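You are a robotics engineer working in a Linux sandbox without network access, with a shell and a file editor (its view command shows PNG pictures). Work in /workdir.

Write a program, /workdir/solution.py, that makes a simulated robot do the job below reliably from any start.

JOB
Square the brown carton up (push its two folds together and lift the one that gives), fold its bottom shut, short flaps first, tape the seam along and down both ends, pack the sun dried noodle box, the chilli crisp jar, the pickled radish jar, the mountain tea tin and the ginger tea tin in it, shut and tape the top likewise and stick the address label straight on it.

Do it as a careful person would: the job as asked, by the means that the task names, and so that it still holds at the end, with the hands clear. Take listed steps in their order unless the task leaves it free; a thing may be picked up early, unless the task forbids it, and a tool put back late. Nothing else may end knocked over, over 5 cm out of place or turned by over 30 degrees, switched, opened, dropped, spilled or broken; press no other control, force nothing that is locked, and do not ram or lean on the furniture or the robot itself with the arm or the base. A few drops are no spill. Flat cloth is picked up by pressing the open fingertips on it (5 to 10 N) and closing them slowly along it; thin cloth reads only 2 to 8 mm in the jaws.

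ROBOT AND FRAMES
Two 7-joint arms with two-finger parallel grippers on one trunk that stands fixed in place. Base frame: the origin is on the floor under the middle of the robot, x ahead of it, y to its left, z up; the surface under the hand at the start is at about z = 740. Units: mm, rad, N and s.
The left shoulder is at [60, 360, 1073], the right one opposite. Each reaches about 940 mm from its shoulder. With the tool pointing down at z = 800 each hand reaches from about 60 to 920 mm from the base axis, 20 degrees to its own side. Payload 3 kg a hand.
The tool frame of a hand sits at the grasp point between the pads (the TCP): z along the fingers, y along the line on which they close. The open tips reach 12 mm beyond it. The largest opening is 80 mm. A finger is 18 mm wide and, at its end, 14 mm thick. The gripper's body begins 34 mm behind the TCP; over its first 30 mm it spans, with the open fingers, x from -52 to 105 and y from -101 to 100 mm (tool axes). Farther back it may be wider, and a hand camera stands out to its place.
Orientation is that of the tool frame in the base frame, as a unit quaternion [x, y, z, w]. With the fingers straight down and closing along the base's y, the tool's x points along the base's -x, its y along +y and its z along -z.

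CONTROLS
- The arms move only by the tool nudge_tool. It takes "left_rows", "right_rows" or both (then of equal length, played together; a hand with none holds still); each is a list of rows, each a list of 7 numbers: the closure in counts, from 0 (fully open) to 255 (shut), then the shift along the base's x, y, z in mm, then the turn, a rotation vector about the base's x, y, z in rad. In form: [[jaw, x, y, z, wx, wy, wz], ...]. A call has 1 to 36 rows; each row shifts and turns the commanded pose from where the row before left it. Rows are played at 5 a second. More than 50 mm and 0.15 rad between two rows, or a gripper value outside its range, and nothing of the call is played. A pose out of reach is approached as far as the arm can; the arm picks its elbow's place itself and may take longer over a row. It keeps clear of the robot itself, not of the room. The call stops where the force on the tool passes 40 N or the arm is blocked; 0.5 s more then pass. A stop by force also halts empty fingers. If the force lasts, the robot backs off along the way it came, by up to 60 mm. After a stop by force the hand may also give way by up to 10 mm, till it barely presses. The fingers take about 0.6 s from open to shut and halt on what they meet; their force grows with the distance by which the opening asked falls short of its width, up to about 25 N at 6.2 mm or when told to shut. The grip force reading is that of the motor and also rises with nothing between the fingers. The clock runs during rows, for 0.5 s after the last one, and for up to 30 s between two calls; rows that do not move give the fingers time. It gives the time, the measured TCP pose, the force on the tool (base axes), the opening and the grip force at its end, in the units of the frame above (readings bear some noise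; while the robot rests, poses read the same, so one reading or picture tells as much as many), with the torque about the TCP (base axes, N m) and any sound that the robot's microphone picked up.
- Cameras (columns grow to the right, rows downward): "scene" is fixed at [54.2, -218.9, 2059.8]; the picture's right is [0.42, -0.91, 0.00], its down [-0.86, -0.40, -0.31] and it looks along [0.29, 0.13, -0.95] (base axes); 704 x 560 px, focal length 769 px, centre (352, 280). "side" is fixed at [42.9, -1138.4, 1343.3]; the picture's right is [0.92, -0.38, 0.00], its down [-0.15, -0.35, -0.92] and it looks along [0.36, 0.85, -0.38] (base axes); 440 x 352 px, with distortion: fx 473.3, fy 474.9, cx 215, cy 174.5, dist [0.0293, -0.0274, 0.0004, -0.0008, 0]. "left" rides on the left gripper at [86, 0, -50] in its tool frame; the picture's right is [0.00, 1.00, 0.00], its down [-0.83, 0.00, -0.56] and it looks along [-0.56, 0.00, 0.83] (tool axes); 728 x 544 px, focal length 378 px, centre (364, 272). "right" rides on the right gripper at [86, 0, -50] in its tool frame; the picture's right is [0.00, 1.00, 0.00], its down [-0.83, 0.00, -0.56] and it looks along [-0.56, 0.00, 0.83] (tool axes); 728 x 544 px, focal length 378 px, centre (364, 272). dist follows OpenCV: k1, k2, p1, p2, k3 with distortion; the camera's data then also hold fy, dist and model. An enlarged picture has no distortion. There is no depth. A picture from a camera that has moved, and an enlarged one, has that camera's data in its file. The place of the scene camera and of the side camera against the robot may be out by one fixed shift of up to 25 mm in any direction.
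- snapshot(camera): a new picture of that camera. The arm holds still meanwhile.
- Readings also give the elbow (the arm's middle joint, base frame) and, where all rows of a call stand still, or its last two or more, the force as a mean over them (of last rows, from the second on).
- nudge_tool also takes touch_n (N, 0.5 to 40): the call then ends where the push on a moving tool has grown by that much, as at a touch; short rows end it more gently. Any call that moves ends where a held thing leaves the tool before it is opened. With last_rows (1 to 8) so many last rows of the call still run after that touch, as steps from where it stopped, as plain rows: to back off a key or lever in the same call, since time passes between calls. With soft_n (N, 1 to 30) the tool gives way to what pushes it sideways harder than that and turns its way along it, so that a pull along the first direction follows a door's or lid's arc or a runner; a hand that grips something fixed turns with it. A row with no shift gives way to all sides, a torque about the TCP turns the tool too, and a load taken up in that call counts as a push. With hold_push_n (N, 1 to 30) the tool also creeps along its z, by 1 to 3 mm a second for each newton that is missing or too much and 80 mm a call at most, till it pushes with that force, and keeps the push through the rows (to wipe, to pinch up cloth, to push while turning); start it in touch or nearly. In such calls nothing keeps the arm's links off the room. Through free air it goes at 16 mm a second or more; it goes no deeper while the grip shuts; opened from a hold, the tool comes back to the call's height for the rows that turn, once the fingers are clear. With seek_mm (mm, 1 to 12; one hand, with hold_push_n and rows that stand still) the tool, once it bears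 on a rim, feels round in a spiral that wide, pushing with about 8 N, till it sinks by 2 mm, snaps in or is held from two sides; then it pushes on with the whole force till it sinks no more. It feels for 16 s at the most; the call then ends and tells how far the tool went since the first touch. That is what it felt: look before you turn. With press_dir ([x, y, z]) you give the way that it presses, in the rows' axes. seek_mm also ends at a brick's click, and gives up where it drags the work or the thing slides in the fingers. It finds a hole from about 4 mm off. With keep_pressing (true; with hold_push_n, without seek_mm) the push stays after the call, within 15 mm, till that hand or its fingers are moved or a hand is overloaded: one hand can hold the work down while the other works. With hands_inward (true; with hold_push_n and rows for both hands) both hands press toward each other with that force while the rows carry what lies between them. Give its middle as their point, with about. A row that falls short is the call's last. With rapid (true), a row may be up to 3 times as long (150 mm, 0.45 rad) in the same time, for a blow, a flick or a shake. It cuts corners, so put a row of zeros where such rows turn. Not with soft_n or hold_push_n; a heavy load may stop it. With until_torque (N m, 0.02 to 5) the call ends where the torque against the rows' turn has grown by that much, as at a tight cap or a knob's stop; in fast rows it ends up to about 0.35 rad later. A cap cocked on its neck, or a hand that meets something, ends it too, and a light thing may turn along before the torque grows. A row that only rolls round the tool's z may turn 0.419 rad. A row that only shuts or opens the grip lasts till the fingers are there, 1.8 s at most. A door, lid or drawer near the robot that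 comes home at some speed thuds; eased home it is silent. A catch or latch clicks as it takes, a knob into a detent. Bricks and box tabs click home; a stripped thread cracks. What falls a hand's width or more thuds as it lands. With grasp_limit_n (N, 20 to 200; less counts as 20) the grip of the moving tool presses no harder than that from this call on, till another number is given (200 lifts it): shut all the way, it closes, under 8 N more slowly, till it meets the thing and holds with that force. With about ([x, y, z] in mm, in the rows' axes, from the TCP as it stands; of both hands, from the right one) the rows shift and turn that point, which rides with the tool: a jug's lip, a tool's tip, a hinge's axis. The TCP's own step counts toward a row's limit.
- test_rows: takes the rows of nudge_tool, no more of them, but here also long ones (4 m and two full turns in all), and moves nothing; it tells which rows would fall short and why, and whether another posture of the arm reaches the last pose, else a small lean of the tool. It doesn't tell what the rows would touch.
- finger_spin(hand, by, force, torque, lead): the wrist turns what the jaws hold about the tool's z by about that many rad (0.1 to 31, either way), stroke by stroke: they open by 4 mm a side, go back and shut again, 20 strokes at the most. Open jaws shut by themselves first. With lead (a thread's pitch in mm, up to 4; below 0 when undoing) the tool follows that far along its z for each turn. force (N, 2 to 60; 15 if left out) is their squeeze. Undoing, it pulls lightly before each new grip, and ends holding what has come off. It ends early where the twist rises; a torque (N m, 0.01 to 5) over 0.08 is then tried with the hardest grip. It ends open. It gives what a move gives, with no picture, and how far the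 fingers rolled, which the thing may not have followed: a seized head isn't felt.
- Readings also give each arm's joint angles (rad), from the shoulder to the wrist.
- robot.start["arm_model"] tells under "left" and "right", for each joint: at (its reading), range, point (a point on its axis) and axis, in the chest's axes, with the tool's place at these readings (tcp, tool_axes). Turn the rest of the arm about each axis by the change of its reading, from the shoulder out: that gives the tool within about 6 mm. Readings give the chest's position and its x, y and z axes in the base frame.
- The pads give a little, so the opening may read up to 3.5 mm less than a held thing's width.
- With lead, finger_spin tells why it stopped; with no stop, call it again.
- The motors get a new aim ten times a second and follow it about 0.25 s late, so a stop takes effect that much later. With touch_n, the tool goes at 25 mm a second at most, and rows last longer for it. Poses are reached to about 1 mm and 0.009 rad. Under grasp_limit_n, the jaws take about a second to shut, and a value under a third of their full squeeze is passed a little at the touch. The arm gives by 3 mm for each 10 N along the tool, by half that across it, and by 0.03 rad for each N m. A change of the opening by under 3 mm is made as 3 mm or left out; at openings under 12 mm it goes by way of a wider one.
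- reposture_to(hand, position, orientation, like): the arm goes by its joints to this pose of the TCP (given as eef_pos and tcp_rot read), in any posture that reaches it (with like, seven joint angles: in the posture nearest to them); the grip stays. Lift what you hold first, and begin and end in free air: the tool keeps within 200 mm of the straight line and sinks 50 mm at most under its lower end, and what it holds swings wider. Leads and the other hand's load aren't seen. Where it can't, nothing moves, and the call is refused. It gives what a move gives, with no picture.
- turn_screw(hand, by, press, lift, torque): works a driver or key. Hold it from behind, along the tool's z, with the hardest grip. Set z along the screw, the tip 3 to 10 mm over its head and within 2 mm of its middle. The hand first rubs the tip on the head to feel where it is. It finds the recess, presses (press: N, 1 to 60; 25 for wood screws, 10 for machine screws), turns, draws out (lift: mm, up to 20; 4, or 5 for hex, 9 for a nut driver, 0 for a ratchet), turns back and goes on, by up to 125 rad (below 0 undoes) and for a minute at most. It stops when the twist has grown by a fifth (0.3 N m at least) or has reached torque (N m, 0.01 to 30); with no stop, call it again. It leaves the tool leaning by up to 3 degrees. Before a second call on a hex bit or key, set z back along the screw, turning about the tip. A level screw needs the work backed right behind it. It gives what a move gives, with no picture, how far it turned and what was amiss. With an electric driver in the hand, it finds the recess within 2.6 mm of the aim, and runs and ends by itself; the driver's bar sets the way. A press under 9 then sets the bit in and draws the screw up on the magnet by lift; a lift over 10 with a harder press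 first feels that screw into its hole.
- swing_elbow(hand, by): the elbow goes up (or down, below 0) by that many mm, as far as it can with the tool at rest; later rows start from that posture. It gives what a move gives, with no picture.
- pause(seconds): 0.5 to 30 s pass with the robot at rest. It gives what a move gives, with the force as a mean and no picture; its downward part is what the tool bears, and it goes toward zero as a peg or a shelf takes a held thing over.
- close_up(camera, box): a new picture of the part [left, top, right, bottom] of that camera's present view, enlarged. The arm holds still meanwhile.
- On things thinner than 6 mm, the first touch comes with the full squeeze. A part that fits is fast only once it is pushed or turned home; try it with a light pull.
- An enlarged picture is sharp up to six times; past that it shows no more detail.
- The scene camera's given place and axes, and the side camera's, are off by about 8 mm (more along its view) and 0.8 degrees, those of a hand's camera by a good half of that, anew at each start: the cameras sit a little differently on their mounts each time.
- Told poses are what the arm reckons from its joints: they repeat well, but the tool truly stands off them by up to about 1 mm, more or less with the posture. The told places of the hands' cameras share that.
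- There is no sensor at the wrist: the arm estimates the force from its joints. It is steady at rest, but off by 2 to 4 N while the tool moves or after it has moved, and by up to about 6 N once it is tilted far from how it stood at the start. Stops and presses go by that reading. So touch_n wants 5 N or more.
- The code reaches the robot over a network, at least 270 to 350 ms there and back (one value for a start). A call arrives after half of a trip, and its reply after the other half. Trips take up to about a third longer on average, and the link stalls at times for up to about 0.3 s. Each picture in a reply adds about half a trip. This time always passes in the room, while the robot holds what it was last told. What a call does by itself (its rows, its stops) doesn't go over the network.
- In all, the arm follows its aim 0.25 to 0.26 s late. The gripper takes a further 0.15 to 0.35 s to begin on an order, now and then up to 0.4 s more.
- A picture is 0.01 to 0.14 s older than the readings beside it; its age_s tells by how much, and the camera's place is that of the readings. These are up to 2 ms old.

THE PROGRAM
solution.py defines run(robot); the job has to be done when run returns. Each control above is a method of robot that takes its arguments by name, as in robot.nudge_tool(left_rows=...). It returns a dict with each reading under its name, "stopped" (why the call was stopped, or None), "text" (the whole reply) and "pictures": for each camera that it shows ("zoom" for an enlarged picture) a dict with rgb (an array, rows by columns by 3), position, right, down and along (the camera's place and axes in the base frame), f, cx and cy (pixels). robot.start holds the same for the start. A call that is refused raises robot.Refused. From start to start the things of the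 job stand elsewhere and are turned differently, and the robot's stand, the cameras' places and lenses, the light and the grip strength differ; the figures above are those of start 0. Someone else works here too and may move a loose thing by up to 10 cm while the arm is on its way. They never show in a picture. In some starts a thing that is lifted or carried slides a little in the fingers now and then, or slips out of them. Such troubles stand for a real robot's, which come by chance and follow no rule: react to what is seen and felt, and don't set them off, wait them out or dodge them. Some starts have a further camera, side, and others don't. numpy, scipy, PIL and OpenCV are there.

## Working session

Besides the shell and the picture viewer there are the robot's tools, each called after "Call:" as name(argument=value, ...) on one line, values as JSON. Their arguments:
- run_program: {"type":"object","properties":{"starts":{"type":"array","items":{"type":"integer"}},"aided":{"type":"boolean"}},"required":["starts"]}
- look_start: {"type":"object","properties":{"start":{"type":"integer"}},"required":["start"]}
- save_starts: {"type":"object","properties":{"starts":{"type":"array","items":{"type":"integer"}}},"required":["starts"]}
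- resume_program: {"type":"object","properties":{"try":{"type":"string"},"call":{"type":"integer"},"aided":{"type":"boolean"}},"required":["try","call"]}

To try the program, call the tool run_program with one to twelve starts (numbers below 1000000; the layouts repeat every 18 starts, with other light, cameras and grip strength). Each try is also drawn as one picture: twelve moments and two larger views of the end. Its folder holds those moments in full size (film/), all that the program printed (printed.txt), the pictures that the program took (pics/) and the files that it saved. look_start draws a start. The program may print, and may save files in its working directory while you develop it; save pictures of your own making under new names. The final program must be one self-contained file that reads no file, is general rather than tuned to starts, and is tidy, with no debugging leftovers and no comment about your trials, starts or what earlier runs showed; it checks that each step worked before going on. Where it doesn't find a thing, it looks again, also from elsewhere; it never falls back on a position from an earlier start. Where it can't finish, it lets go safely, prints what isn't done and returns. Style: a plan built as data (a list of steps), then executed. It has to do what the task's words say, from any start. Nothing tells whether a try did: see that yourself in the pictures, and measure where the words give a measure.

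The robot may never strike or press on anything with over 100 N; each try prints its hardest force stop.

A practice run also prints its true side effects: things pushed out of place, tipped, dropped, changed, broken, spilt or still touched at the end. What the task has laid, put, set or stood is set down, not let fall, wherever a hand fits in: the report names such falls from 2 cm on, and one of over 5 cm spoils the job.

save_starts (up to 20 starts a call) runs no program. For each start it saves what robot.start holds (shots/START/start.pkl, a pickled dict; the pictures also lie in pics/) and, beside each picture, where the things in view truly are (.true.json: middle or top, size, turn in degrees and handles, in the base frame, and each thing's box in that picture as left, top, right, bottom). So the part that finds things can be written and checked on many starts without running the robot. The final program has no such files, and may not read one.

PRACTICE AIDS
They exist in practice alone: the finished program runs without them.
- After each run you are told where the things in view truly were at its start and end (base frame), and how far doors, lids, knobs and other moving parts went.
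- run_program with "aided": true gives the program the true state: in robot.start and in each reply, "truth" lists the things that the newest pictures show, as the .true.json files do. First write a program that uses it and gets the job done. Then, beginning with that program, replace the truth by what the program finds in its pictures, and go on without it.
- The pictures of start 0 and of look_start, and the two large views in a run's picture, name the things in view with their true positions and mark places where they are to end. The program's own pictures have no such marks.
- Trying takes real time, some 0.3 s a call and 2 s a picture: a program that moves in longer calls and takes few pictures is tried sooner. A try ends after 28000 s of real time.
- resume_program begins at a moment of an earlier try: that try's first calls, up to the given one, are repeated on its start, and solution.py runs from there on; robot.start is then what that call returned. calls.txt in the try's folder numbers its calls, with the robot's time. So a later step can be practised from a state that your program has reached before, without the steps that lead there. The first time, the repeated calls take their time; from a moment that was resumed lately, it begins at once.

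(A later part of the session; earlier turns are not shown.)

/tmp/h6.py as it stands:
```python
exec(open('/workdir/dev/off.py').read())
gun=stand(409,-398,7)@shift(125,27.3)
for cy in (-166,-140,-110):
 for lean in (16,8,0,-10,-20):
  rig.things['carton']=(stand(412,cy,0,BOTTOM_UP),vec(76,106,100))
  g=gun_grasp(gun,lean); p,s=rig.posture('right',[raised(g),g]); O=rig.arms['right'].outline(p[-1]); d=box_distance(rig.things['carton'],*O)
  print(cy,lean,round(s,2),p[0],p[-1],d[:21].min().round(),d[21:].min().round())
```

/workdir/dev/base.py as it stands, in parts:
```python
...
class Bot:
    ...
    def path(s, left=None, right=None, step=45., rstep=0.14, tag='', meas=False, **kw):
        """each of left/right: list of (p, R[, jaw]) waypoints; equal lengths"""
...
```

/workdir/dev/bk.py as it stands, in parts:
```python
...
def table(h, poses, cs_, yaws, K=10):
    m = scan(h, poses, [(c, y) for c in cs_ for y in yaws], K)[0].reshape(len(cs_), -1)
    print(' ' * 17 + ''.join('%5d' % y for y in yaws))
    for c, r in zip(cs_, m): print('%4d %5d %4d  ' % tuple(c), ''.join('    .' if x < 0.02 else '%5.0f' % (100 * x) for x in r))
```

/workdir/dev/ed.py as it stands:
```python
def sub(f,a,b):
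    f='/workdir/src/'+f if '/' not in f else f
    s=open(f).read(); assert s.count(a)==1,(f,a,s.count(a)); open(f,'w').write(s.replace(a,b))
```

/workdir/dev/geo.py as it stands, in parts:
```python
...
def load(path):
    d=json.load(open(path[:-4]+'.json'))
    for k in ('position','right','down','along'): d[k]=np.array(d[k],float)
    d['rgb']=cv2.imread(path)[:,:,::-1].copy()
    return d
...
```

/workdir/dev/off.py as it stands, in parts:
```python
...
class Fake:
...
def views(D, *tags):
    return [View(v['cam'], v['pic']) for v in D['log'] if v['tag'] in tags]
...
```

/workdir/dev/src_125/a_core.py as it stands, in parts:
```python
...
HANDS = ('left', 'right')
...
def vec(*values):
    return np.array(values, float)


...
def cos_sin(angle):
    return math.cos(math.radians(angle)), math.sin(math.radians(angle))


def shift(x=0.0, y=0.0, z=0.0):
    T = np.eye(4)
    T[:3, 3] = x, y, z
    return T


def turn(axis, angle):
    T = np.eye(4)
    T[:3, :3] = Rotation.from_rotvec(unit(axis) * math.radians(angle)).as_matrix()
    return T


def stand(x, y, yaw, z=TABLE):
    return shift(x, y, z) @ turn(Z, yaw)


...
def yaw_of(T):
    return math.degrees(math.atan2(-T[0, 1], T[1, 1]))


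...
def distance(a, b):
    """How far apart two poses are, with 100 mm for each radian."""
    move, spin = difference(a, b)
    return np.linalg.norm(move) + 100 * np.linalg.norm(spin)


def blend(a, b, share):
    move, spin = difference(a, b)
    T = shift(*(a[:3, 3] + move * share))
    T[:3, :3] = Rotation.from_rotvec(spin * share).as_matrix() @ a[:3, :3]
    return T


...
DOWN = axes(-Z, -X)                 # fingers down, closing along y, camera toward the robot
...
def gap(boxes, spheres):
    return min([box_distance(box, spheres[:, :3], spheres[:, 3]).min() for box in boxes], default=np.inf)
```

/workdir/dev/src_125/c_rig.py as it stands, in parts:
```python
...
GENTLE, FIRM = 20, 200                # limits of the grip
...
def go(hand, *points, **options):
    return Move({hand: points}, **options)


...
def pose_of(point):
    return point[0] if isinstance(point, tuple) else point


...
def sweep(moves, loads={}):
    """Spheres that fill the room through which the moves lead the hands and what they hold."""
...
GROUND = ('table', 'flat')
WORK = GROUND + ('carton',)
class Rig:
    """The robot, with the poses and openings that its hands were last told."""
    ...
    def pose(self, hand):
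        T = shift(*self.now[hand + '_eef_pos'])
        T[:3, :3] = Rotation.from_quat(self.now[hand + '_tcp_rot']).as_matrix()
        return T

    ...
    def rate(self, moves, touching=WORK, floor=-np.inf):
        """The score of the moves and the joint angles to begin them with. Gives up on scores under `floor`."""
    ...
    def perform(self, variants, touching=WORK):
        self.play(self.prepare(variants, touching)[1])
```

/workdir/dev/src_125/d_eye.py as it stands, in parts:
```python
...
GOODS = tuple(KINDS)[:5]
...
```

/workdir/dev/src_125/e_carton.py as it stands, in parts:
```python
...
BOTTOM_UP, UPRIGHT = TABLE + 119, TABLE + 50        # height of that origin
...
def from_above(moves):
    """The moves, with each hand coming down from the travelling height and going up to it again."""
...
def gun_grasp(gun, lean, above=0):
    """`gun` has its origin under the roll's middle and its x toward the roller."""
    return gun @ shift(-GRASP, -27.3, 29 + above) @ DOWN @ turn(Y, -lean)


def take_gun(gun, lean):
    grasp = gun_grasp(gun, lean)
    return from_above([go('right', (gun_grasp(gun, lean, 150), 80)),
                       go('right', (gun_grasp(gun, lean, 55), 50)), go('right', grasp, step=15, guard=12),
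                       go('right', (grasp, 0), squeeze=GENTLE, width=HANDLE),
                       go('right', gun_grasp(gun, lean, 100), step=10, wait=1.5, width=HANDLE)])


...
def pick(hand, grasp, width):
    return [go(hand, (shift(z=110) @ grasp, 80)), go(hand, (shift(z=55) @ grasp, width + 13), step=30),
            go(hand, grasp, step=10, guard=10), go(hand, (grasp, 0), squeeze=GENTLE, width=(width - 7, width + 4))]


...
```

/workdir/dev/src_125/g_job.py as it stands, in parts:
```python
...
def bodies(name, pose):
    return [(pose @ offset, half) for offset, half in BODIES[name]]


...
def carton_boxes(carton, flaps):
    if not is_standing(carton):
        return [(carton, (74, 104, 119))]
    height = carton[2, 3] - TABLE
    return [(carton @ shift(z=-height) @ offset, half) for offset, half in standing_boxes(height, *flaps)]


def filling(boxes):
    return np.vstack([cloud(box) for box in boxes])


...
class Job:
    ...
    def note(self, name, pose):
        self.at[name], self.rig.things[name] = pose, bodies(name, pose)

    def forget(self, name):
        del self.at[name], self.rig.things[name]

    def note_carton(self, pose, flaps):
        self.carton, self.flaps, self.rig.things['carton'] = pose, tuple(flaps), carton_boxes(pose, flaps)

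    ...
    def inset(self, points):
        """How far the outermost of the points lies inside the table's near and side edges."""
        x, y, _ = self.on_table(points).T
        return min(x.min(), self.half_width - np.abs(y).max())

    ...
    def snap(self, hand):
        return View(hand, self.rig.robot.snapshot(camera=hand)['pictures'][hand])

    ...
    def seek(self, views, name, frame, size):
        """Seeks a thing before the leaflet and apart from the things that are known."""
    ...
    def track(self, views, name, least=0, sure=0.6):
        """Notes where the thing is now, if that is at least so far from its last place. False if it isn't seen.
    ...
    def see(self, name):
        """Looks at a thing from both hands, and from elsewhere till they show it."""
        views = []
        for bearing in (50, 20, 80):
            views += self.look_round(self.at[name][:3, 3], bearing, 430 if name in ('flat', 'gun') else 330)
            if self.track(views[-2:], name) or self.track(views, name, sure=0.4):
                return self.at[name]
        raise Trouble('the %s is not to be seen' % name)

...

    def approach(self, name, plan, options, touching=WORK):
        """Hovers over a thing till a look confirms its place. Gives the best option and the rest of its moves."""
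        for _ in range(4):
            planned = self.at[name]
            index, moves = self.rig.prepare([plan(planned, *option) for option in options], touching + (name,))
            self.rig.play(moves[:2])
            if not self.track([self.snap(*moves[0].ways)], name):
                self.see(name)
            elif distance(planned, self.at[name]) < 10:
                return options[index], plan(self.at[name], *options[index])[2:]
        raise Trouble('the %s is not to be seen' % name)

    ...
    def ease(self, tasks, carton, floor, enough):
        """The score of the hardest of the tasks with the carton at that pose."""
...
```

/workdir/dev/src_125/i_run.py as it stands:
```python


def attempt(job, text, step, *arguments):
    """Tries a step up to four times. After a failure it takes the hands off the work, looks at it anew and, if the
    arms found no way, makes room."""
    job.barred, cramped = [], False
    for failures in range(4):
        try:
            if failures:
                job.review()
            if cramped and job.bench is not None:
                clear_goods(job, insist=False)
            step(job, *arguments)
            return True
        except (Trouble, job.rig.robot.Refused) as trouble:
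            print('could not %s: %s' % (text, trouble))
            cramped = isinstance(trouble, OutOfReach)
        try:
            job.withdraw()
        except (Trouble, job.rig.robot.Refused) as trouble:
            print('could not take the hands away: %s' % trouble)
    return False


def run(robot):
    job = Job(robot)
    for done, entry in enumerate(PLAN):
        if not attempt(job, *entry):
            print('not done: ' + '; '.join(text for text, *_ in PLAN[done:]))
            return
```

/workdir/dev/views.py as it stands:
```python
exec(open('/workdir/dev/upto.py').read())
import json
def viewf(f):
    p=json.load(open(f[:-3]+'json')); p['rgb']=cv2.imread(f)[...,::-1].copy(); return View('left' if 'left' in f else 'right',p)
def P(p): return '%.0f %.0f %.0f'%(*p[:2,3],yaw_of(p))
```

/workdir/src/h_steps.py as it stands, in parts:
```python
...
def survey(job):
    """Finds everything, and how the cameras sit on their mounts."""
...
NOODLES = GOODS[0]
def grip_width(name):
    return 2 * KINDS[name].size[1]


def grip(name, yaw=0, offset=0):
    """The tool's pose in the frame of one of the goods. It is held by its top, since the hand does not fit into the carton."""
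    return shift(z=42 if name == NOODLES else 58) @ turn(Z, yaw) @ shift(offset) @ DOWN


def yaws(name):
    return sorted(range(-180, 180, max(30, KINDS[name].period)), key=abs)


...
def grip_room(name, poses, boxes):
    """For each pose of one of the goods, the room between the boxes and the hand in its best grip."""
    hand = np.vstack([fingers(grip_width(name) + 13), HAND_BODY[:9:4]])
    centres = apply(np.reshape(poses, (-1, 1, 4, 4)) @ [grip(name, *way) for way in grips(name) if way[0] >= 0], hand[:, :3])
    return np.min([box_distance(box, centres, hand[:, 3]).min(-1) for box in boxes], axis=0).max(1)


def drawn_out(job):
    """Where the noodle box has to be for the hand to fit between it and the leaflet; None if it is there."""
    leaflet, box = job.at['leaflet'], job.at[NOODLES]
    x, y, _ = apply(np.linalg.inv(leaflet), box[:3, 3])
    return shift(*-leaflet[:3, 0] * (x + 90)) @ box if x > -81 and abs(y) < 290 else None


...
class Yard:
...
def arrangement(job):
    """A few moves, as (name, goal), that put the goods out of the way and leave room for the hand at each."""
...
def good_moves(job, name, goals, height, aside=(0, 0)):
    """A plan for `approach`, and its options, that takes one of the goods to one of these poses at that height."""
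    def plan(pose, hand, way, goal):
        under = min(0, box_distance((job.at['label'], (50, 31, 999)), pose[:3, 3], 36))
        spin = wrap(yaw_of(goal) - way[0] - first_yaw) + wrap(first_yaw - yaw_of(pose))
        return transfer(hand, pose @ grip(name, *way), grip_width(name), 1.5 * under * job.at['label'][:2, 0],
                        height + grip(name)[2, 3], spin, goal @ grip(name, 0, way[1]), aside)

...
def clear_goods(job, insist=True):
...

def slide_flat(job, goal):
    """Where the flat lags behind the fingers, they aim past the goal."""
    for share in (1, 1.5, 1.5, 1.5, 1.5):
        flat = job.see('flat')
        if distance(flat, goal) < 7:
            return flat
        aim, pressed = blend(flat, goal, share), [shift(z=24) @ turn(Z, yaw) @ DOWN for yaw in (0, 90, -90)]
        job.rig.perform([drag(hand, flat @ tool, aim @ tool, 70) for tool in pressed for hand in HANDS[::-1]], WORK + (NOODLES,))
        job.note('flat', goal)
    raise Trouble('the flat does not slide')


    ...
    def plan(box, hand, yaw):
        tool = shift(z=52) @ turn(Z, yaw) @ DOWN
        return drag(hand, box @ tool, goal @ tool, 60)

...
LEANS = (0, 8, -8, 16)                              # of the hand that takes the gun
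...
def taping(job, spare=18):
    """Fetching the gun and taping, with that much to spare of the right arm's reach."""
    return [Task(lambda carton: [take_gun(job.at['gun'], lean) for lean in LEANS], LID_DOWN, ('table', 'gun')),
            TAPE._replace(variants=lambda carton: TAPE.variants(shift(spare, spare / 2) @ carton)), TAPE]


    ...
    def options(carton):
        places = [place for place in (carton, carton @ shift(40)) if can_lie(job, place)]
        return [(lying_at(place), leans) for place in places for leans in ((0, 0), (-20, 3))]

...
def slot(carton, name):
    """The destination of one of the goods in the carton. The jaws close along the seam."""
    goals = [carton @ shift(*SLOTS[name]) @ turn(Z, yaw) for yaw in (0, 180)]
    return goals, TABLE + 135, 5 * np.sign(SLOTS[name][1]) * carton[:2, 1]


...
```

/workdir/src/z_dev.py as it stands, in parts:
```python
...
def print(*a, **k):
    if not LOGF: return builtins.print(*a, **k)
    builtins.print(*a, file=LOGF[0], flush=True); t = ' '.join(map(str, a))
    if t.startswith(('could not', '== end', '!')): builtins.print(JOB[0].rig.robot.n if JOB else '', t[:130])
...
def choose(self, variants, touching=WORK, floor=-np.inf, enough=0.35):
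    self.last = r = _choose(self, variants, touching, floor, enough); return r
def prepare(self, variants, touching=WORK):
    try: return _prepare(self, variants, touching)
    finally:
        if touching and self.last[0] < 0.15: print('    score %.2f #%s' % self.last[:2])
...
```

View /workdir/pics/m1.png

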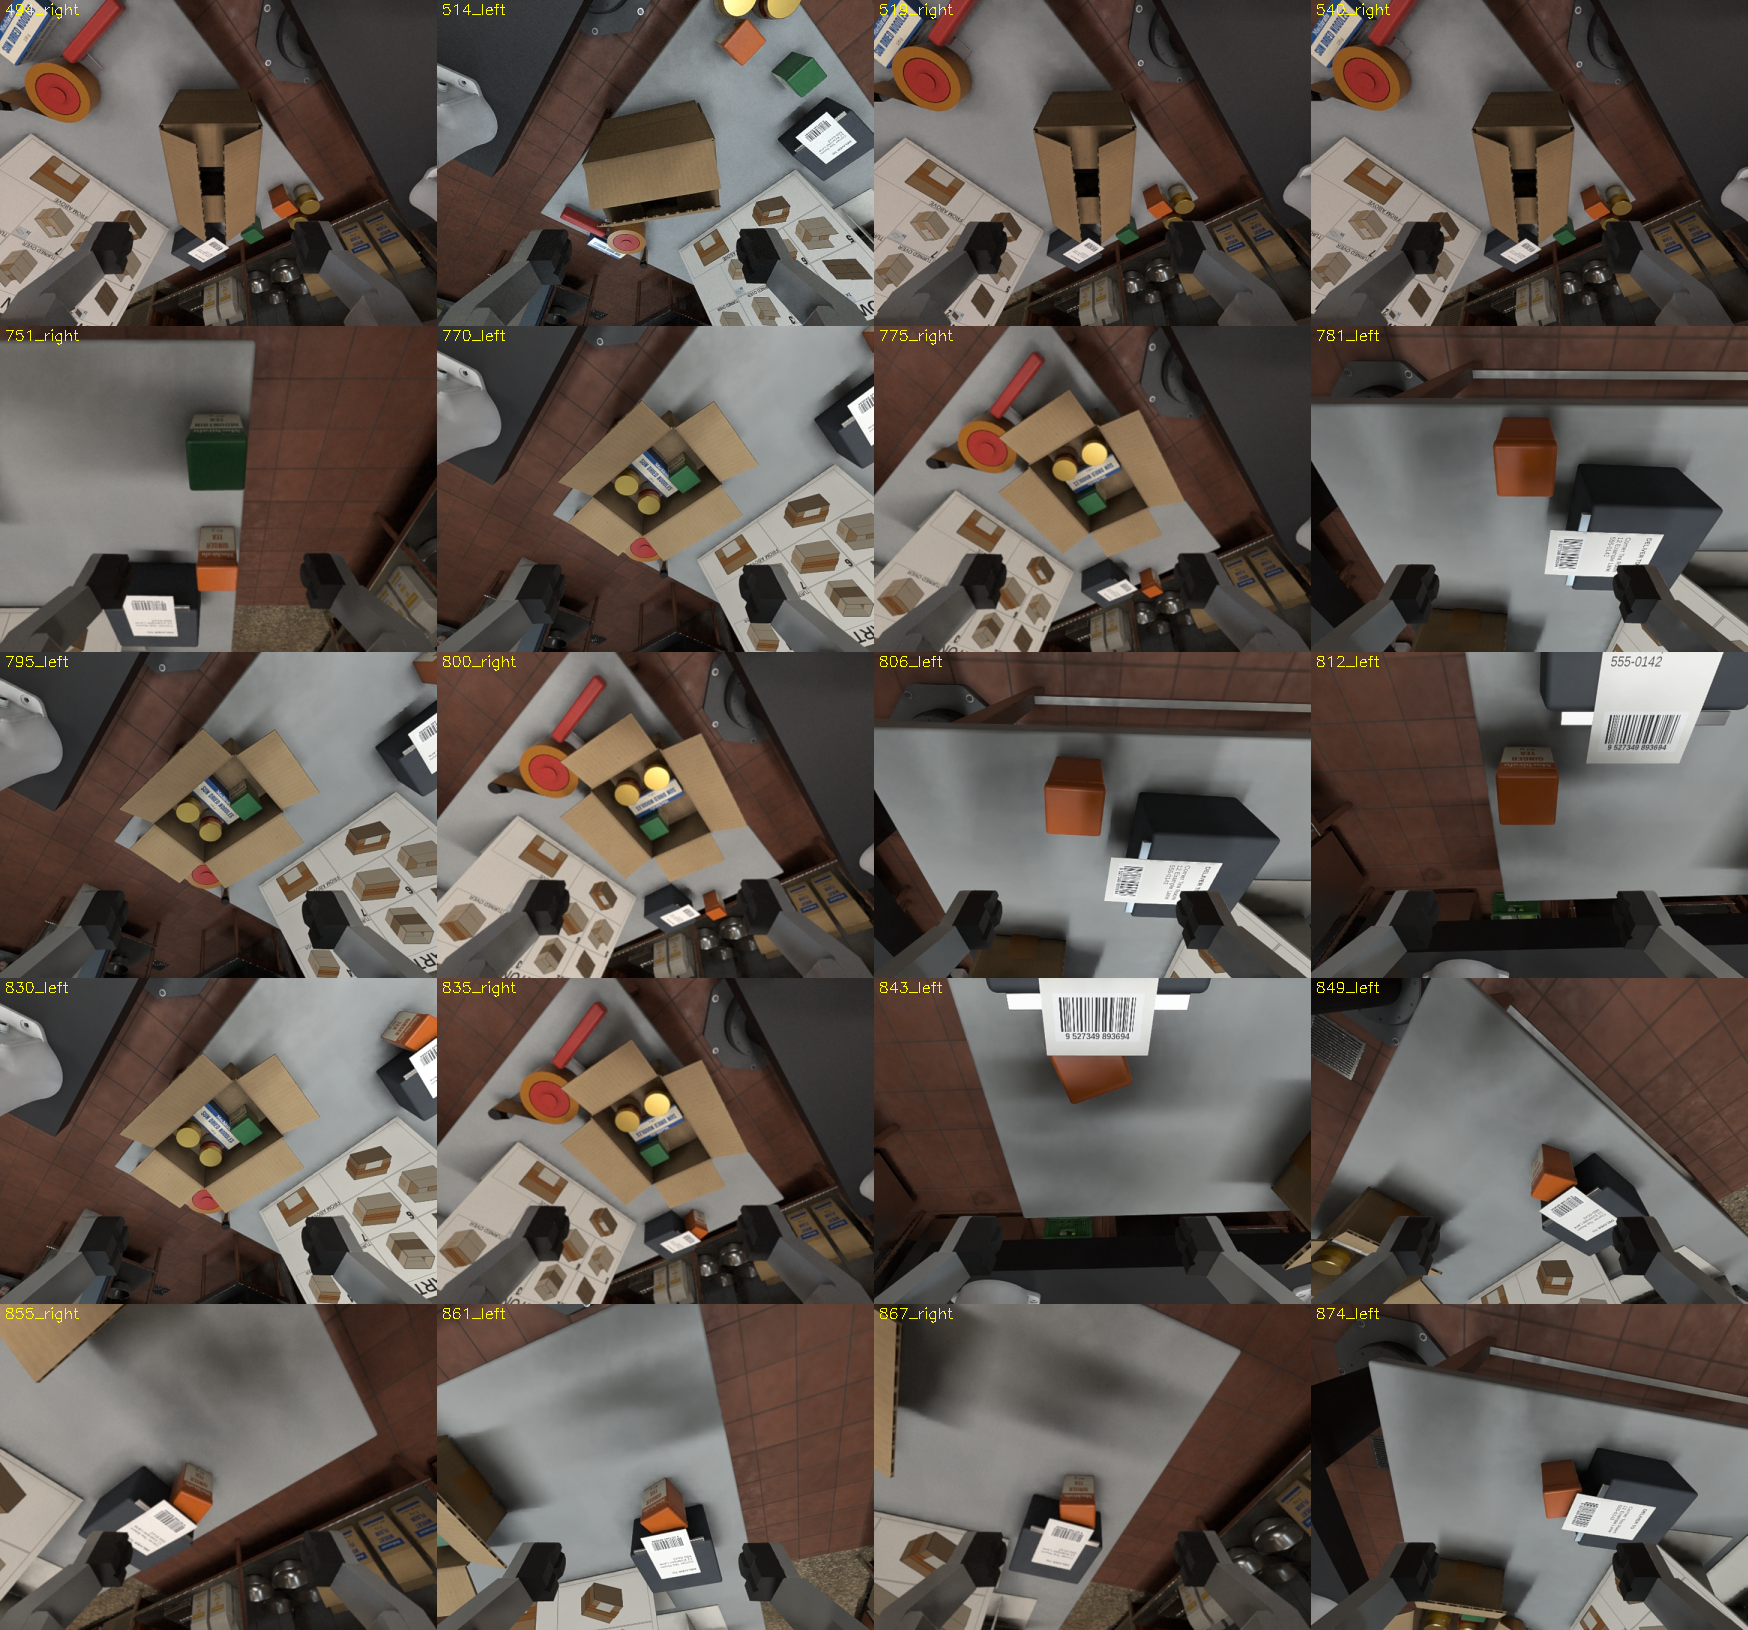

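```bash
cd /workdir; cat > dev/rebuild.py <<'EOF'
exec(open('/workdir/dev/views.py').read())
src=open('/workdir/src/g_job.py').read(); NS=dict(globals()); exec(src,NS); TRACK=NS['Job'].track
def pics(run,s): return [f for f in sorted(glob.glob(f'/workdir/runs/{run}_start{s}/pics/*.png'), key=lambda f:int(os.path.basename(f).split('_')[0])) if not os.path.basename(f).startswith('000')]
def rebuild(run,s):
    global rig
    f=f'/tmp/rb_{run}_{s}.pkl'; job=Job(Fake(s%18))
    if os.path.exists(f): own,job.eyes.mount,job.rig.things=pickle.load(open(f,'rb')); vars(job).update(own)
    else:
        V=iter([viewf(p) for p in pics(run,s)[:10]]); job.look=lambda h,p:[next(V)]; survey(job); del job.look
        pickle.dump(({a:v for a,v in vars(job).items() if a not in('rig','eyes','views','held')},job.eyes.mount,job.rig.things),open(f,'wb'))
    rig=job.rig; return job
def pv(run,s,n): return viewf(glob.glob(f'/workdir/runs/{run}_start{s}/pics/{n:03d}_*.png')[0])
EOF
cat > /tmp/t4.py <<'EOF'
exec(open('/workdir/dev/rebuild.py').read())
job=rebuild(125,185)
print({n:P(p) for n,p in job.at.items()}, P(job.table))
for n,p in {'radish jar':(413,177,0),'ginger tin':(358,164,177),'mountain tin':(471,216,-105)}.items(): job.note(n,stand(*p))
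job.forget('chilli jar')
for k in (682,703,726,748):
    v=pv(125,185,k); T=v.pose@np.linalg.inv(np.array([[0,-.829,-.559,86],[1,0,0,0],[0,-.559,.829,-50],[0,0,0,1]]))
    print(k,'tool',T[:3,3],yaw_of(T),[(n[:3],P(s.pose),round(s.support,2)) for n in ('radish jar','ginger tin','mountain tin') for s in [job.seek([v],n,job.at[n],[168,168])]])
    g=shift(z=-110)@T
    print('   gaps',{n:round(gap(job.rig.things[n],sweep([go('left',(g,63))])),1) for n in ('ginger tin','mountain tin','label')}, gap(carton_boxes(stand(381,-114,-8,UPRIGHT),(73,73,68,68)),sweep([go('left',(g,63))])))
job=rebuild(125,187)
for n in GOODS[:4]: job.forget(n)
for at in [(555,138,-72),(560,175,-90)]:
  job.note('ginger tin',stand(*at))
  for ks in [(830,835),(843,),(849,855),(861,867),(849,855,861,867),(874,)]:
    s=job.seek([pv(125,187,k) for k in ks],'ginger tin',job.at['ginger tin'],[168,168]); print(ks,P(s.pose),round(s.support,2))
EOF
time OMP_NUM_THREADS=1 python3 /tmp/t4.py &
cat > /tmp/t5.py <<'EOF'
exec(open('/workdir/dev/rebuild.py').read())
job=rebuild(125,183); job.bench=job.at['flat']; job.forget('flat')
for n,p in {'noodle box':(524,-505,178),'chilli jar':(392,167,0),'radish jar':(343,130,0),'ginger tin':(393,97,90),'mountain tin':(513,129,0)}.items(): job.note(n,stand(*p))
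job.note_carton(stand(418,-144,-38,BOTTOM_UP),(-87,-87,-50,-50))
print('gun',P(job.at['gun']),P(job.table),job.half_width)
s=job.seek([pv(125,183,514),pv(125,183,519)],'gun',job.at['gun'],[190,190]); print(P(s.pose),s.support)
for g in (job.at['gun'],s.pose):
    job.note('gun',g)
    print([round(gap(job.rig.things['noodle box'],sweep(take_gun(g,l))),1) for l in LEANS], [round(job.ease([t],job.carton,-1,0.3),2) for t in taping(job,10)])
    print(grip_room(NOODLES,job.at[NOODLES],job.rig.things['gun']))
print(arrangement(job))
EOF
time OMP_NUM_THREADS=1 python3 /tmp/t5.py > /tmp/o5.txt 2>&1; wait; cat /tmp/o5.txt; sed -n 1,30p src/b_arm.py; grep -n "^def drag" -A14 src/e_carton.py;  grep -n "^def from_above" -A14 src/e_carton.py; grep -n "^def carries" -B22 -A10 src/e_carton.py; grep -n "^HANDLE\|^GRASP" src/*.py
```

```text
{'flat': '368 -121 -5', 'leaflet': '621 -165 -1', 'gun': '440 -351 4', 'label': '542 140 0', 'noodle box': '577 -40 -90', 'chilli jar': '266 169 0', 'radish jar': '389 135 0', 'mountain tin': '472 217 -16', 'ginger tin': '471 93 6'} 211 -119 0
682 tool [414.  177.3 908.8] -119.8720818684971 [('rad', '413 177 0', np.float64(0.8)), ('gin', '358 165 178', np.float64(0.34)), ('mou', '472 214 -105', np.float64(0.7))]
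   gaps {'ginger tin': np.float64(0.6), 'mountain tin': np.float64(29.3), 'label': np.float64(17.7)} 70.339614134683
703 tool [414.3 177.6 907.9] -119.88275819502853 [('rad', '413 177 0', np.float64(0.82)), ('gin', '359 165 177', np.float64(0.33)), ('mou', '472 214 -105', np.float64(0.68))]
   gaps {'ginger tin': np.float64(0.9), 'mountain tin': np.float64(28.9), 'label': np.float64(17.2)} 70.7620081788364
726 tool [413.6 177.2 909. ] -119.82092124545079 [('rad', '414 177 -0', np.float64(0.83)), ('gin', '359 165 178', np.float64(0.34)), ('mou', '472 214 -105', np.float64(0.71))]
   gaps {'ginger tin': np.float64(0.5), 'mountain tin': np.float64(29.4), 'label': np.float64(18.0)} 70.13585427124634
748 tool [413.7 177.7 908.9] -119.71574411825213 [('rad', '414 177 0', np.float64(0.82)), ('gin', '359 165 177', np.float64(0.34)), ('mou', '472 214 -105', np.float64(0.68))]
   gaps {'ginger tin': np.float64(1.0), 'mountain tin': np.float64(28.8), 'label': np.float64(18.3)} 70.82277092171374
(830, 835) 558 142 -67 0.31
(843,) 555 139 -71 0.41
(849, 855) 557 138 -70 0.29
(861, 867) 545 136 -92 0.28
(849, 855, 861, 867) 545 136 -92 0.27
(874,) 556 137 -73 0.63
(830, 835) 558 142 -67 0.34
(843,) 555 139 -160 0.41
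(849, 855) 557 138 -72 0.28
(861, 867) 545 136 -92 0.28
(849, 855, 861, 867) 545 135 -92 0.27
(874,) 556 137 -73 0.63
gun 562 -403 -2 310 -167 0 369.00418287607937
539 -425 1 0.9142857142857143
[np.float64(10.5), np.float64(10.5), np.float64(10.5), np.float64(10.5)] [np.float64(0.21), 0.3, 0.3]
[14.5]
[np.float64(-7.0), np.float64(-7.4), np.float64(-8.5), np.float64(-7.9)] [np.float64(-0.22), 0.3, 0.3]
[-14.]
None


# ---------------------------------------------------------------- the arms' kinematics and outline

def beads(a, b, radius, count):
    return [np.r_[vec(*a) + (vec(*b) - vec(*a)) * t, radius] for t in np.linspace(0, 1, count)]


HAND_BODY = np.array(beads((0, -80, -54), (0, 80, -54), 21, 9) + beads((0, -76, -78), (0, 76, -78), 25, 7)
                     + beads((-38, 0, -55), (-38, 0, -68), 17, 2) + beads((96, 0, -57), (104, 0, -61), 20, 2)
                     + beads((0, 0, -219), (0, 0, -137), 45, 3) + [[58, 0, -125, 28]])
LINK_BEADS = 21                     # the first spheres of an outline belong to the links, the rest to the hand


def fingers(opening):
    return [bead for side in (-1, 1) for bead in beads((0, side * (opening / 2 + 6), 4), (0, side * (opening / 2 + 12), -26), 9, 3)]


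class Arm:
    """Works on whole batches of joint vectors."""

    def __init__(self, model, chest):
        self.zero, self.limits = np.array(model['at']), np.array(model['range'])
        self.axis = np.array([unit(a) for a in model['axis']])
        self.shoulder = np.add(model['point'][0], chest)
        self.link = np.diff(np.vstack([model['point'], model['tcp']]), axis=0)
        self.tool = Rotation.from_matrix(np.array(model['tool_axes']).T).as_matrix()
        self.cross = np.array([np.cross(np.eye(3), a) for a in self.axis])
        self.cross2 = self.cross @ self.cross

274:def drag(hand, start, end, spread):
275-    """The fingertips bear down on a thing's top, at the pose `start`, and slide it over the table."""
276-    way = [blend(start, end, share) for share in np.linspace(0, 1, 5)]
277-    return from_above([go(hand, (shift(z=80) @ start, 80)), go(hand, (shift(z=2) @ start, spread), step=15),
278-                       go(hand, *[start] * 8, push=6), go(hand, *way, step=5, push=6), go(hand, shift(z=60) @ end, step=15)])
279-
280-
281-def pick(hand, grasp, width):
282-    return [go(hand, (shift(z=110) @ grasp, 80)), go(hand, (shift(z=55) @ grasp, width + 13), step=30),
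283-            go(hand, grasp, step=10, guard=10), go(hand, (grasp, 0), squeeze=GENTLE, width=(width - 7, width + 4))]
284-
285-
286-def set_down(hand, release, width, height, aside=(0, 0)):
287-    """The thing comes down `aside` of its place at first, to pass its neighbour."""
288-    entry, held = shift(*aside, 32) @ release, (width - 7, width + 4)
19:def from_above(moves):
20-    """The moves, with each hand coming down from the travelling height and going up to it again."""
21-    ways, out = strokes(moves), []
22-    for move in moves:
23-        fresh = {h: [raised(ways[h][0])] for h in move.ways if all(h not in m.ways for m in out)}
24-        out += [Move(fresh), move] if fresh else [move]
25-    return out + [go(hand, raised(way[-1])) for hand, way in ways.items()]
26-
27-
28-def clear_of_table(carton, foot, head, gap):
29-    """The carton's pose, moved up or down till its lowest edge is `gap` over the table."""
30-    lowest = min(apply(carton, (x, 0, z))[2] for x in (-74, 74) for z in (-foot, head))
31-    return shift(z=TABLE + gap - lowest) @ carton
32-
33-
88-
89-    start, end = on_flap(lying, pitch), on_flap(goal)
90-    lift = [(on_flap(rolled(a), pitch - a), 7 + 28 * math.tan(math.radians(pitch - a))) for a in range(0, pitch + 1, 5)]
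91-    carry = [on_flap(clear_of_table(blend(rolled(pitch), goal, s), foot, 119, 14)) for s in np.linspace(0, 1, 9)]
92-    return from_above([go(hand, (shift(*lying[:3, 2] * 30) @ start, 80), step=30), go(hand, start, step=30),
93-                       go(hand, lift[0]), go(hand, *lift[1:], step=8), go(hand, (lift[-1][0], 0), width=CARD),
94-                       go(hand, *carry, step=20, width=CARD), go(hand, end, step=4), go(hand, (end, 40))])
95-
96-
97-def squeezed(start, way, across, opening, leans):
98-    """Both hands press the sides of their fingers on the ends of the carton at `start` and lead it along the way."""
99-    def at_end(hand, frame, room, lift=0):
100-        lean = leans[HANDS.index(hand)]
101-        return shift(z=lift) @ frame @ shift(across, SIDE[hand] * (114 + room), 33) @ turn(Y, lean) @ axes(-Z, SIDE[hand] * Y)
102-
103-    return from_above([both(lambda hand, lift: (at_end(hand, start, 18, lift), opening), 90),
104-                       both(lambda hand, room: at_end(hand, start, room), 18, step=15),
105-                       both(lambda hand, room: at_end(hand, start, room), -3.5, step=4),
106-                       both(lambda hand, frame: at_end(hand, frame, -3.5), *way, step=8),
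107-                       both(lambda hand, room: at_end(hand, way[-1], room), 18 if opening else 45, step=8)])
108-
109-
110:def carries(carton, goal, grips=((0, 70, 0), (25, 50, 9))):
111-    way = [shift(z=14) @ blend(carton, goal, s) for s in np.linspace(0, 1, 9)] + [goal]
112-    return [squeezed(carton, way, across, opening, (lean, lean)) for across, opening, lean in grips]
113-
114-
115-def tip_over(carton, lying, leans, roll=66):
116-    """The hands roll the bottom-up carton most of the way; then its edge drags on the table and it turns in the grip."""
117-    def leaning(angle):
118-        return lying @ turn(Y, 180) @ shift(74, 0, -48) @ turn(Y, angle - 90) @ shift(-74, 0, 48)
119-
120-    def slipped(angle):
src/e_carton.py:198:GRASP = 75.0                                        # from the roll's middle to the jaws, along the handle
src/e_carton.py:199:HANDLE = (17, 30)
real	0m24.370s
user	0m23.662s
sys	0m0.242s

real	0m39.236s
user	1m2.428s
sys	0m0.523s
```

```bash
cd /workdir; cat > /tmp/e4.py <<'EOF'
exec(open('/workdir/dev/ed.py').read())
sub('e_carton.py', """    return [go(hand, (shift(z=110) @ grasp, 80)), go(hand, (shift(z=55) @ grasp, width + 13), step=30),
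            go(hand, grasp, step=10, guard=10), go(hand, (grasp, 0), squeeze=GENTLE, width=(width - 7, width + 4))]
""", """    return [go(hand, (grasp @ shift(z=-110), 80)), go(hand, (grasp @ shift(z=-55), width + 13), step=30),
            go(hand, grasp, step=10, guard=10), go(hand, (grasp, 0), squeeze=GENTLE, width=(width - 7, width + 4))]


def pull(hand, start, end, width):
    \"\"\"The jaws take a thing of that width, at the pose `start`, and slide it over the table.\"\"\"
    return from_above(pick(hand, start, width) + [
        go(hand, end, step=5, guard=18), go(hand, (end, width + 13), stay=True),
        go(hand, end @ shift(z=-55), step=10, squeeze=FIRM), go(hand, (end @ shift(z=-110), 80))])
""")
sub('g_job.py', """            if self.track(views[-2:], name) or self.track(views, name, sure=0.4):
                return self.at[name]
""", """            if (self.track(views[-2:], name) or self.track(views, name, sure=0.4)
                    or any(self.track([view], name, sure=0.5) for view in views[-2:])):
                return self.at[name]
""")
sub('g_job.py', """            index, moves = self.rig.prepare([plan(planned, *option) for option in options], touching + (name,))
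            self.rig.play(moves[:2])
            if not self.track([self.snap(*moves[0].ways)], name):
                self.see(name)
            elif distance(planned, self.at[name]) < 10:
                return options[index], plan(self.at[name], *options[index])[2:]
""", """            option, moves = self.roomiest(name, plan, options, touching + (name,))
            self.rig.play(moves[:2])
            if not self.track([self.snap(*moves[0].ways)], name, sure=0.4 if name in GOODS else 0.6):
                self.see(name)
            elif distance(planned, self.at[name]) < 10:
                return option, plan(self.at[name], *option)[2:]
""")
sub('g_job.py', """    def approach(self, name,""", """    def roomiest(self, name, plan, options, touching):
        \"\"\"Of the feasible options, one that leaves the hand much room on its way down to the thing, and its moves.\"\"\"
        variants = [plan(self.at[name], *option) for option in options]
        rooms = vec(*[gap(self.rig.boxes(GROUND + (name,)), sweep(moves[1:4])) for moves in variants])
        for least in (14, 8, 2):
            roomy = np.flatnonzero(rooms > least)
            if least == 2 or self.rig.choose([variants[k] for k in roomy], touching, 0.05, 0.05 + 1e-9)[1] is not None:
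                index, moves = self.rig.prepare([variants[k] for k in roomy], touching)
                return options[roomy[index]], moves

    def approach(self, name,""")
sub('h_steps.py', """def slide_flat(job, goal):""", """def hand_room(name, pose, boxes):
    return gap(boxes, sweep(take_gun(pose, 0))) if name == 'gun' else grip_room(name, pose, boxes)[0]


def ways_to_slide(name):
    \"\"\"Each is a kind of move, the tool's pose in the thing's frame, and the opening.\"\"\"
    if name == 'gun':
        return ([(pull, gun_grasp(shift(-back), 0), 25) for back in (0, 30, 60)]
                + [(drag, shift(z=70) @ turn(Z, yaw) @ DOWN, 60) for yaw in (0, 90, -90)])
    pulls = [(pull, shift(z=-6) @ grip(name, yaw, 30 * np.sign(lean) * (name == NOODLES)) @ turn(Y, lean), grip_width(name))
             for lean in (20, -20, 40) for yaw in yaws(name)]
    return pulls + [(drag, shift(z=52) @ turn(Z, yaw) @ DOWN, 60) for yaw in (90, -90) if name == NOODLES]


def work_free(job, name):
    \"\"\"Slides a thing that is hemmed in to the nearest place where a hand can take it from above.\"\"\"
    def clearance(move):
        return gap(boxes, filling(bodies(name, move @ pose)))

    pose, boxes = job.see(name), job.rig.boxes(GROUND + (name,))
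    least = min(clearance(shift()), 3) - 1
    for length in (25, 40) if name == 'gun' else (25, 40, 60, 80, 100, 120):
        slides = [shift(*length * vec(*cos_sin(angle))) for angle in range(0, 360, 15)]
        slides = [slide for slide in slides if job.inset((slide @ pose)[None, :3, 3]) > 30
                  and hand_room(name, slide @ pose, boxes) > 10
                  and all(clearance(blend(shift(), slide, share)) > least for share in np.linspace(0.1, 1, 7))]
        slides.sort(key=lambda slide: -hand_room(name, slide @ pose, boxes))
        for slide in slides[:4]:
            variants = [move(hand, pose @ tool, slide @ pose @ tool, opening)
                        for move, tool, opening in ways_to_slide(name) for hand in HANDS]
            index = job.rig.choose(variants, GROUND + (name,), 0.04, 0.2)[1]
            if index is not None:
                job.rig.perform([variants[index]], GROUND + (name,))
                job.note(name, slide @ pose)
                return job.see(name)


def make_room(job):
    for name in ['gun'] + job.goods:
        waits_for_drawing = name == NOODLES and 'flat' in job.at and drawn_out(job) is not None
        if not waits_for_drawing and hand_room(name, job.at[name], job.rig.boxes(GROUND + (('gun',) if name == 'gun' else GOODS))) < 6:
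            work_free(job, name)
    clear_goods(job, insist=False)


def slide_flat(job, goal):""")
sub('i_run.py', "clear_goods(job, insist=False)", "make_room(job)")
sub('i_run.py', "up to four times", "up to six times")
sub('i_run.py', "for failures in range(4)", "for failures in range(6)")
EOF
python3 /tmp/e4.py
cat > /tmp/t6.py <<'EOF'
exec(open('/workdir/dev/rebuild.py').read())
def play(s,moves):
    if len(moves)>5:
        h=list(moves[0].ways)[0]; g=pose_of(moves[3].ways[h][0]); print('   play',h,len(moves),g[:3,3],'z',g[:3,2].round(2).tolist())
Rig.play=play
def show(job,f,*a):
    LOG.clear(); t=time.time()
    try: f(job,*a); r='ok'
    except Trouble as e: r='FAIL %s'%e
    print(f.__name__,r,LOG,{n[:3]:P(p) for n,p in job.at.items() if n not in('label','leaflet')},'%.0fs'%(time.time()-t),flush=True)
def setup(s,at,carton,flaps):
    job=rebuild(125,s); job.bench=job.at['flat']; job.forget('flat'); print('==',s)
    for n in GOODS: job.forget(n)
    for n,p in at.items(): job.note(n,stand(*p))
    job.note_carton(stand(*carton),flaps); return job
SP=(73,73,68,68)
if A[1]=='a':
    job=setup(182,{'noodle box':(396,-37,-90),'chilli jar':(493,67,0),'radish jar':(318,46,0),'mountain tin':(303,-14,0),'ginger tin':(735,56,0)},(423,-216,0,UPRIGHT),SP)
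    show(job,move_good,NOODLES,slot(job.carton,NOODLES),WORK); show(job,make_room); show(job,move_good,NOODLES,slot(job.carton,NOODLES),WORK)
    job=setup(187,{'ginger tin':(555,138,-72)},(421,-210,-8,UPRIGHT),SP); n='ginger tin'
    show(job,move_good,n,slot(job.carton,n),WORK); show(job,make_room); show(job,move_good,n,slot(job.carton,n),WORK)
else:
    job=setup(185,{'radish jar':(413,177,0),'ginger tin':(354,167,180),'mountain tin':(471,216,-105)},(381,-114,-8,UPRIGHT),SP); n='radish jar'
    print(job.roomiest(n,*good_moves(job,n,*slot(job.carton,n)),WORK+(n,))[0][:2],LOG)
    job=setup(183,{'gun':(539,-425,1),'noodle box':(524,-505,178),'chilli jar':(392,167,0),'radish jar':(343,130,0),'ginger tin':(393,97,90),'mountain tin':(513,129,0)},(418,-144,-38,BOTTOM_UP),(-87,-87,-50,-50))
    show(job,make_room); show(job,tape,1)
EOF
(OMP_NUM_THREADS=1 python3 /tmp/t6.py a > /tmp/oa.txt 2>&1 &) ; OMP_NUM_THREADS=1 python3 /tmp/t6.py b; sleep 5; cat /tmp/oa.txt
```

```text
== 185
('left', (-150, 0)) ['0.31']
== 183
   play right 10 [ 434.5 -454.1  769. ] z [0.0, 0.0, -1.0]
make_room ok ['0.23'] {'gun': '533 -401 1', 'noo': '524 -505 178', 'chi': '392 167 -0', 'rad': '343 130 -0', 'gin': '393 97 90', 'mou': '513 129 -0'} 0s
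   play left 28 [ 374.9 -199.2  963. ] z [0.0, 0.0, -1.0]
   play right 7 [ 458.  -429.5  769.5] z [0.0, 0.0, -1.0]
tape ok ['0.21', '0.36', '0.29', '@418,-144,-38'] {'gun': '533 -401 1', 'noo': '524 -505 178', 'chi': '392 167 -0', 'rad': '343 130 -0', 'gin': '393 97 90', 'mou': '513 129 -0'} 2s
```

```bash
cd /workdir; sleep 15; cat /tmp/oa.txt; ps aux | grep t6 | head -3
```

```text
== 182
move_good FAIL the arms cannot reach their work ['-9.00'] {'gun': '523 -536 -3', 'noo': '396 -37 -90', 'chi': '493 67 -0', 'rad': '318 46 -0', 'mou': '303 -14 -0', 'gin': '735 56 -0'} 0s
make_room ok [] {'gun': '523 -536 -3', 'noo': '396 -37 -90', 'chi': '493 67 -0', 'rad': '318 46 -0', 'mou': '303 -14 -0', 'gin': '735 56 -0'} 1s
move_good FAIL the arms cannot reach their work ['-9.00'] {'gun': '523 -536 -3', 'noo': '396 -37 -90', 'chi': '493 67 -0', 'rad': '318 46 -0', 'mou': '303 -14 -0', 'gin': '735 56 -0'} 0s
== 187
move_good FAIL the arms cannot reach their work ['-9.00'] {'gun': '535 -382 4', 'gin': '555 138 -72'} 0s
make_room ok [] {'gun': '535 -382 4', 'gin': '555 138 -72'} 4s
move_good FAIL the arms cannot reach their work ['-9.00'] {'gun': '535 -382 4', 'gin': '555 138 -72'} 0s
agent     8673  0.0  0.0   4320  2652 ?        S    09:21   0:00 grep t6
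```

```bash
cd /workdir; sed -n '1,/^SP=/p' /tmp/t6.py > /tmp/h6.py; cat > /tmp/t7.py <<'EOF'
exec(open('/tmp/h6.py').read())
def dbg(job,name):
    pose=job.at[name]; boxes=job.rig.boxes(GROUND+(name,))
    cl=lambda m: gap(boxes, filling(bodies(name, m @ pose)))
    print('room',hand_room(name,pose,job.rig.boxes(GROUND+GOODS)),'cl',cl(shift()))
    for L in (25,40,60,80,100,120):
        out=[]
        for a in range(0,360,15):
            s=shift(*L*vec(*cos_sin(a))); r=hand_room(name,s@pose,boxes)
            if r>0: out.append((a,round(r),round(job.inset((s@pose)[None,:3,3])),round(min(cl(blend(shift(),s,t)) for t in np.linspace(.1,1,7)))))
        print(L,out)
    for move,tool,op in ways_to_slide(name):
        m=move('left',pose@tool,pose@tool,op)
        g={n:round(gap(B,sweep(m))) for n,B in job.rig.things.items() if n not in (name,'table')}
        if min(g.values())>-12: print(move.__name__,(pose@tool)[:3,2].round(2).tolist(),(pose@tool)[:3,0].round(2).tolist(),{n:v for n,v in g.items() if v<20},[round(job.rig.rate(move(h,pose@tool,pose@tool,op),tuple(job.rig.things))[0],2) for h in HANDS])
job=setup(182,{'noodle box':(396,-37,-90),'chilli jar':(493,67,0),'radish jar':(318,46,0),'mountain tin':(303,-14,0),'ginger tin':(735,56,0)},(423,-216,0,UPRIGHT),SP); dbg(job,NOODLES)
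job=setup(187,{'ginger tin':(555,138,-72)},(421,-210,-8,UPRIGHT),SP); dbg(job,'ginger tin')
EOF
OMP_NUM_THREADS=1 python3 /tmp/t7.py
```

```text
== 182
room -2.123289821793378 cl 19.700000000000003
25 [(15, 2, 130, 20), (30, 6, 124, 21), (45, 8, 119, 21), (60, 7, 115, 22), (75, 7, 112, 22), (90, 7, 111, 22), (105, 7, 112, 22), (120, 7, 115, 19), (135, 2, 119, 14)]
40 [(15, 3, 126, 21), (30, 6, 117, 22), (45, 10, 108, 23), (60, 9, 102, 23), (75, 7, 98, 24), (90, 7, 96, 24), (105, 7, 98, 22)]
60 [(45, 2, 94, 8), (60, 10, 85, 20), (75, 10, 79, 25), (90, 10, 76, 26), (105, 0, 79, 17)]
80 [(60, 4, 67, 10), (75, 11, 59, 27), (90, 4, 56, 28)]
100 [(45, 0, 66, -20), (90, 8, 36, 30)]
120 [(90, 11, 16, 31), (105, 0, 21, 0)]
pull [0.0, -0.34, -0.94] [0.0, -0.94, 0.34] {'chilli jar': 19, 'radish jar': 4, 'mountain tin': -2, 'carton': -5} [np.float64(0.14), np.float64(0.62)]
pull [0.0, -0.34, -0.94] [-0.0, 0.94, -0.34] {'chilli jar': 19, 'radish jar': 4, 'mountain tin': -2, 'carton': 8} [np.float64(0.4), np.float64(0.0)]
pull [0.0, -0.64, -0.77] [0.0, -0.77, 0.64] {'chilli jar': 1, 'radish jar': -8, 'mountain tin': -1, 'carton': 5} [np.float64(0.36), np.float64(0.61)]
== 187
room -1.9919198688321087 cl -0.387551307691524
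25 [(105, 3, 87, 0), (120, 8, 90, 1), (135, 13, 94, 1), (150, 17, 99, 2), (165, 19, 105, 2), (180, 20, 112, 2), (195, 21, 118, 2), (210, 22, 124, 2), (225, 22, 129, 1), (240, 22, 133, 1), (255, 21, 136, 0), (270, 17, 137, -1), (285, 10, 136, -8), (300, 5, 133, -14)]
40 [(105, 7, 73, 1), (120, 16, 77, 2), (135, 23, 83, 3), (150, 30, 92, 3), (165, 34, 101, 4), (180, 35, 112, 4), (195, 36, 122, 3), (210, 37, 132, 3), (225, 37, 140, 2), (240, 31, 146, 1), (255, 25, 150, 1), (270, 20, 152, -2), (285, 10, 150, -12), (300, 0, 146, -18)]
60 [(45, 3, 69, -30), (60, 12, 60, -24), (75, 17, 54, -12), (90, 19, 52, 0), (105, 21, 54, 1), (120, 25, 60, 3), (135, 29, 69, 4), (150, 37, 81, 5), (165, 46, 96, 5), (180, 55, 111, 5), (195, 56, 127, 5), (210, 56, 141, 5), (225, 47, 154, 4), (240, 41, 164, 2), (255, 34, 170, 1), (270, 20, 172, -2), (285, 4, 170, -11)]
80 [(45, 4, 55, -30), (60, 24, 42, -21), (75, 31, 34, -13), (90, 39, 32, 0), (105, 40, 34, 2), (120, 42, 42, 4), (135, 40, 55, 5), (150, 50, 71, 5), (165, 60, 91, 5), (180, 70, 111, 5), (195, 65, 132, 5), (210, 53, 151, 5), (225, 43, 168, 5), (240, 38, 181, 3), (255, 30, 189, 1), (270, 21, 192, -2), (285, 2, 189, -10)]
100 [(45, 6, 41, -29), (60, 28, 25, -20), (75, 44, 15, -13), (90, 55, 12, 0), (105, 60, 15, 3), (120, 57, 25, 5), (135, 52, 41, 5), (150, 65, 61, 5), (165, 76, 85, 5), (180, 81, 111, 5), (195, 66, 137, 5), (210, 43, 158, 5), (225, 25, 174, 5), (240, 21, 194, 4), (255, 30, 208, 2), (270, 32, 212, -2), (285, 18, 208, -12), (300, 8, 198, -23)]
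120 [(45, 21, 27, -30), (60, 41, 8, -23), (75, 60, -4, -11), (90, 71, -8, 0), (105, 80, -4, 3), (120, 74, 8, 5), (135, 66, 27, 5), (150, 82, 51, 5), (165, 93, 80, 5), (180, 83, 111, 5), (195, 58, 129, 5), (210, 31, 141, 5), (225, 29, 160, 5), (240, 20, 184, 5), (255, 28, 213, 2), (270, 35, 232, -2), (285, 22, 228, -10), (300, 21, 216, -24), (315, 5, 197, -30)]
pull [0.33, 0.11, -0.94] [0.89, 0.29, 0.34] {'label': -7} [np.float64(0.52), np.float64(0.6)]
pull [-0.33, -0.11, -0.94] [-0.89, -0.29, 0.34] {'label': -10} [np.float64(0.64), np.float64(-4.09)]
pull [0.33, 0.11, -0.94] [-0.89, -0.29, -0.34] {'label': -7} [np.float64(0.35), np.float64(0.6)]
pull [0.61, 0.2, -0.77] [0.73, 0.24, 0.64] {'label': 2} [np.float64(0.49), np.float64(0.25)]
```

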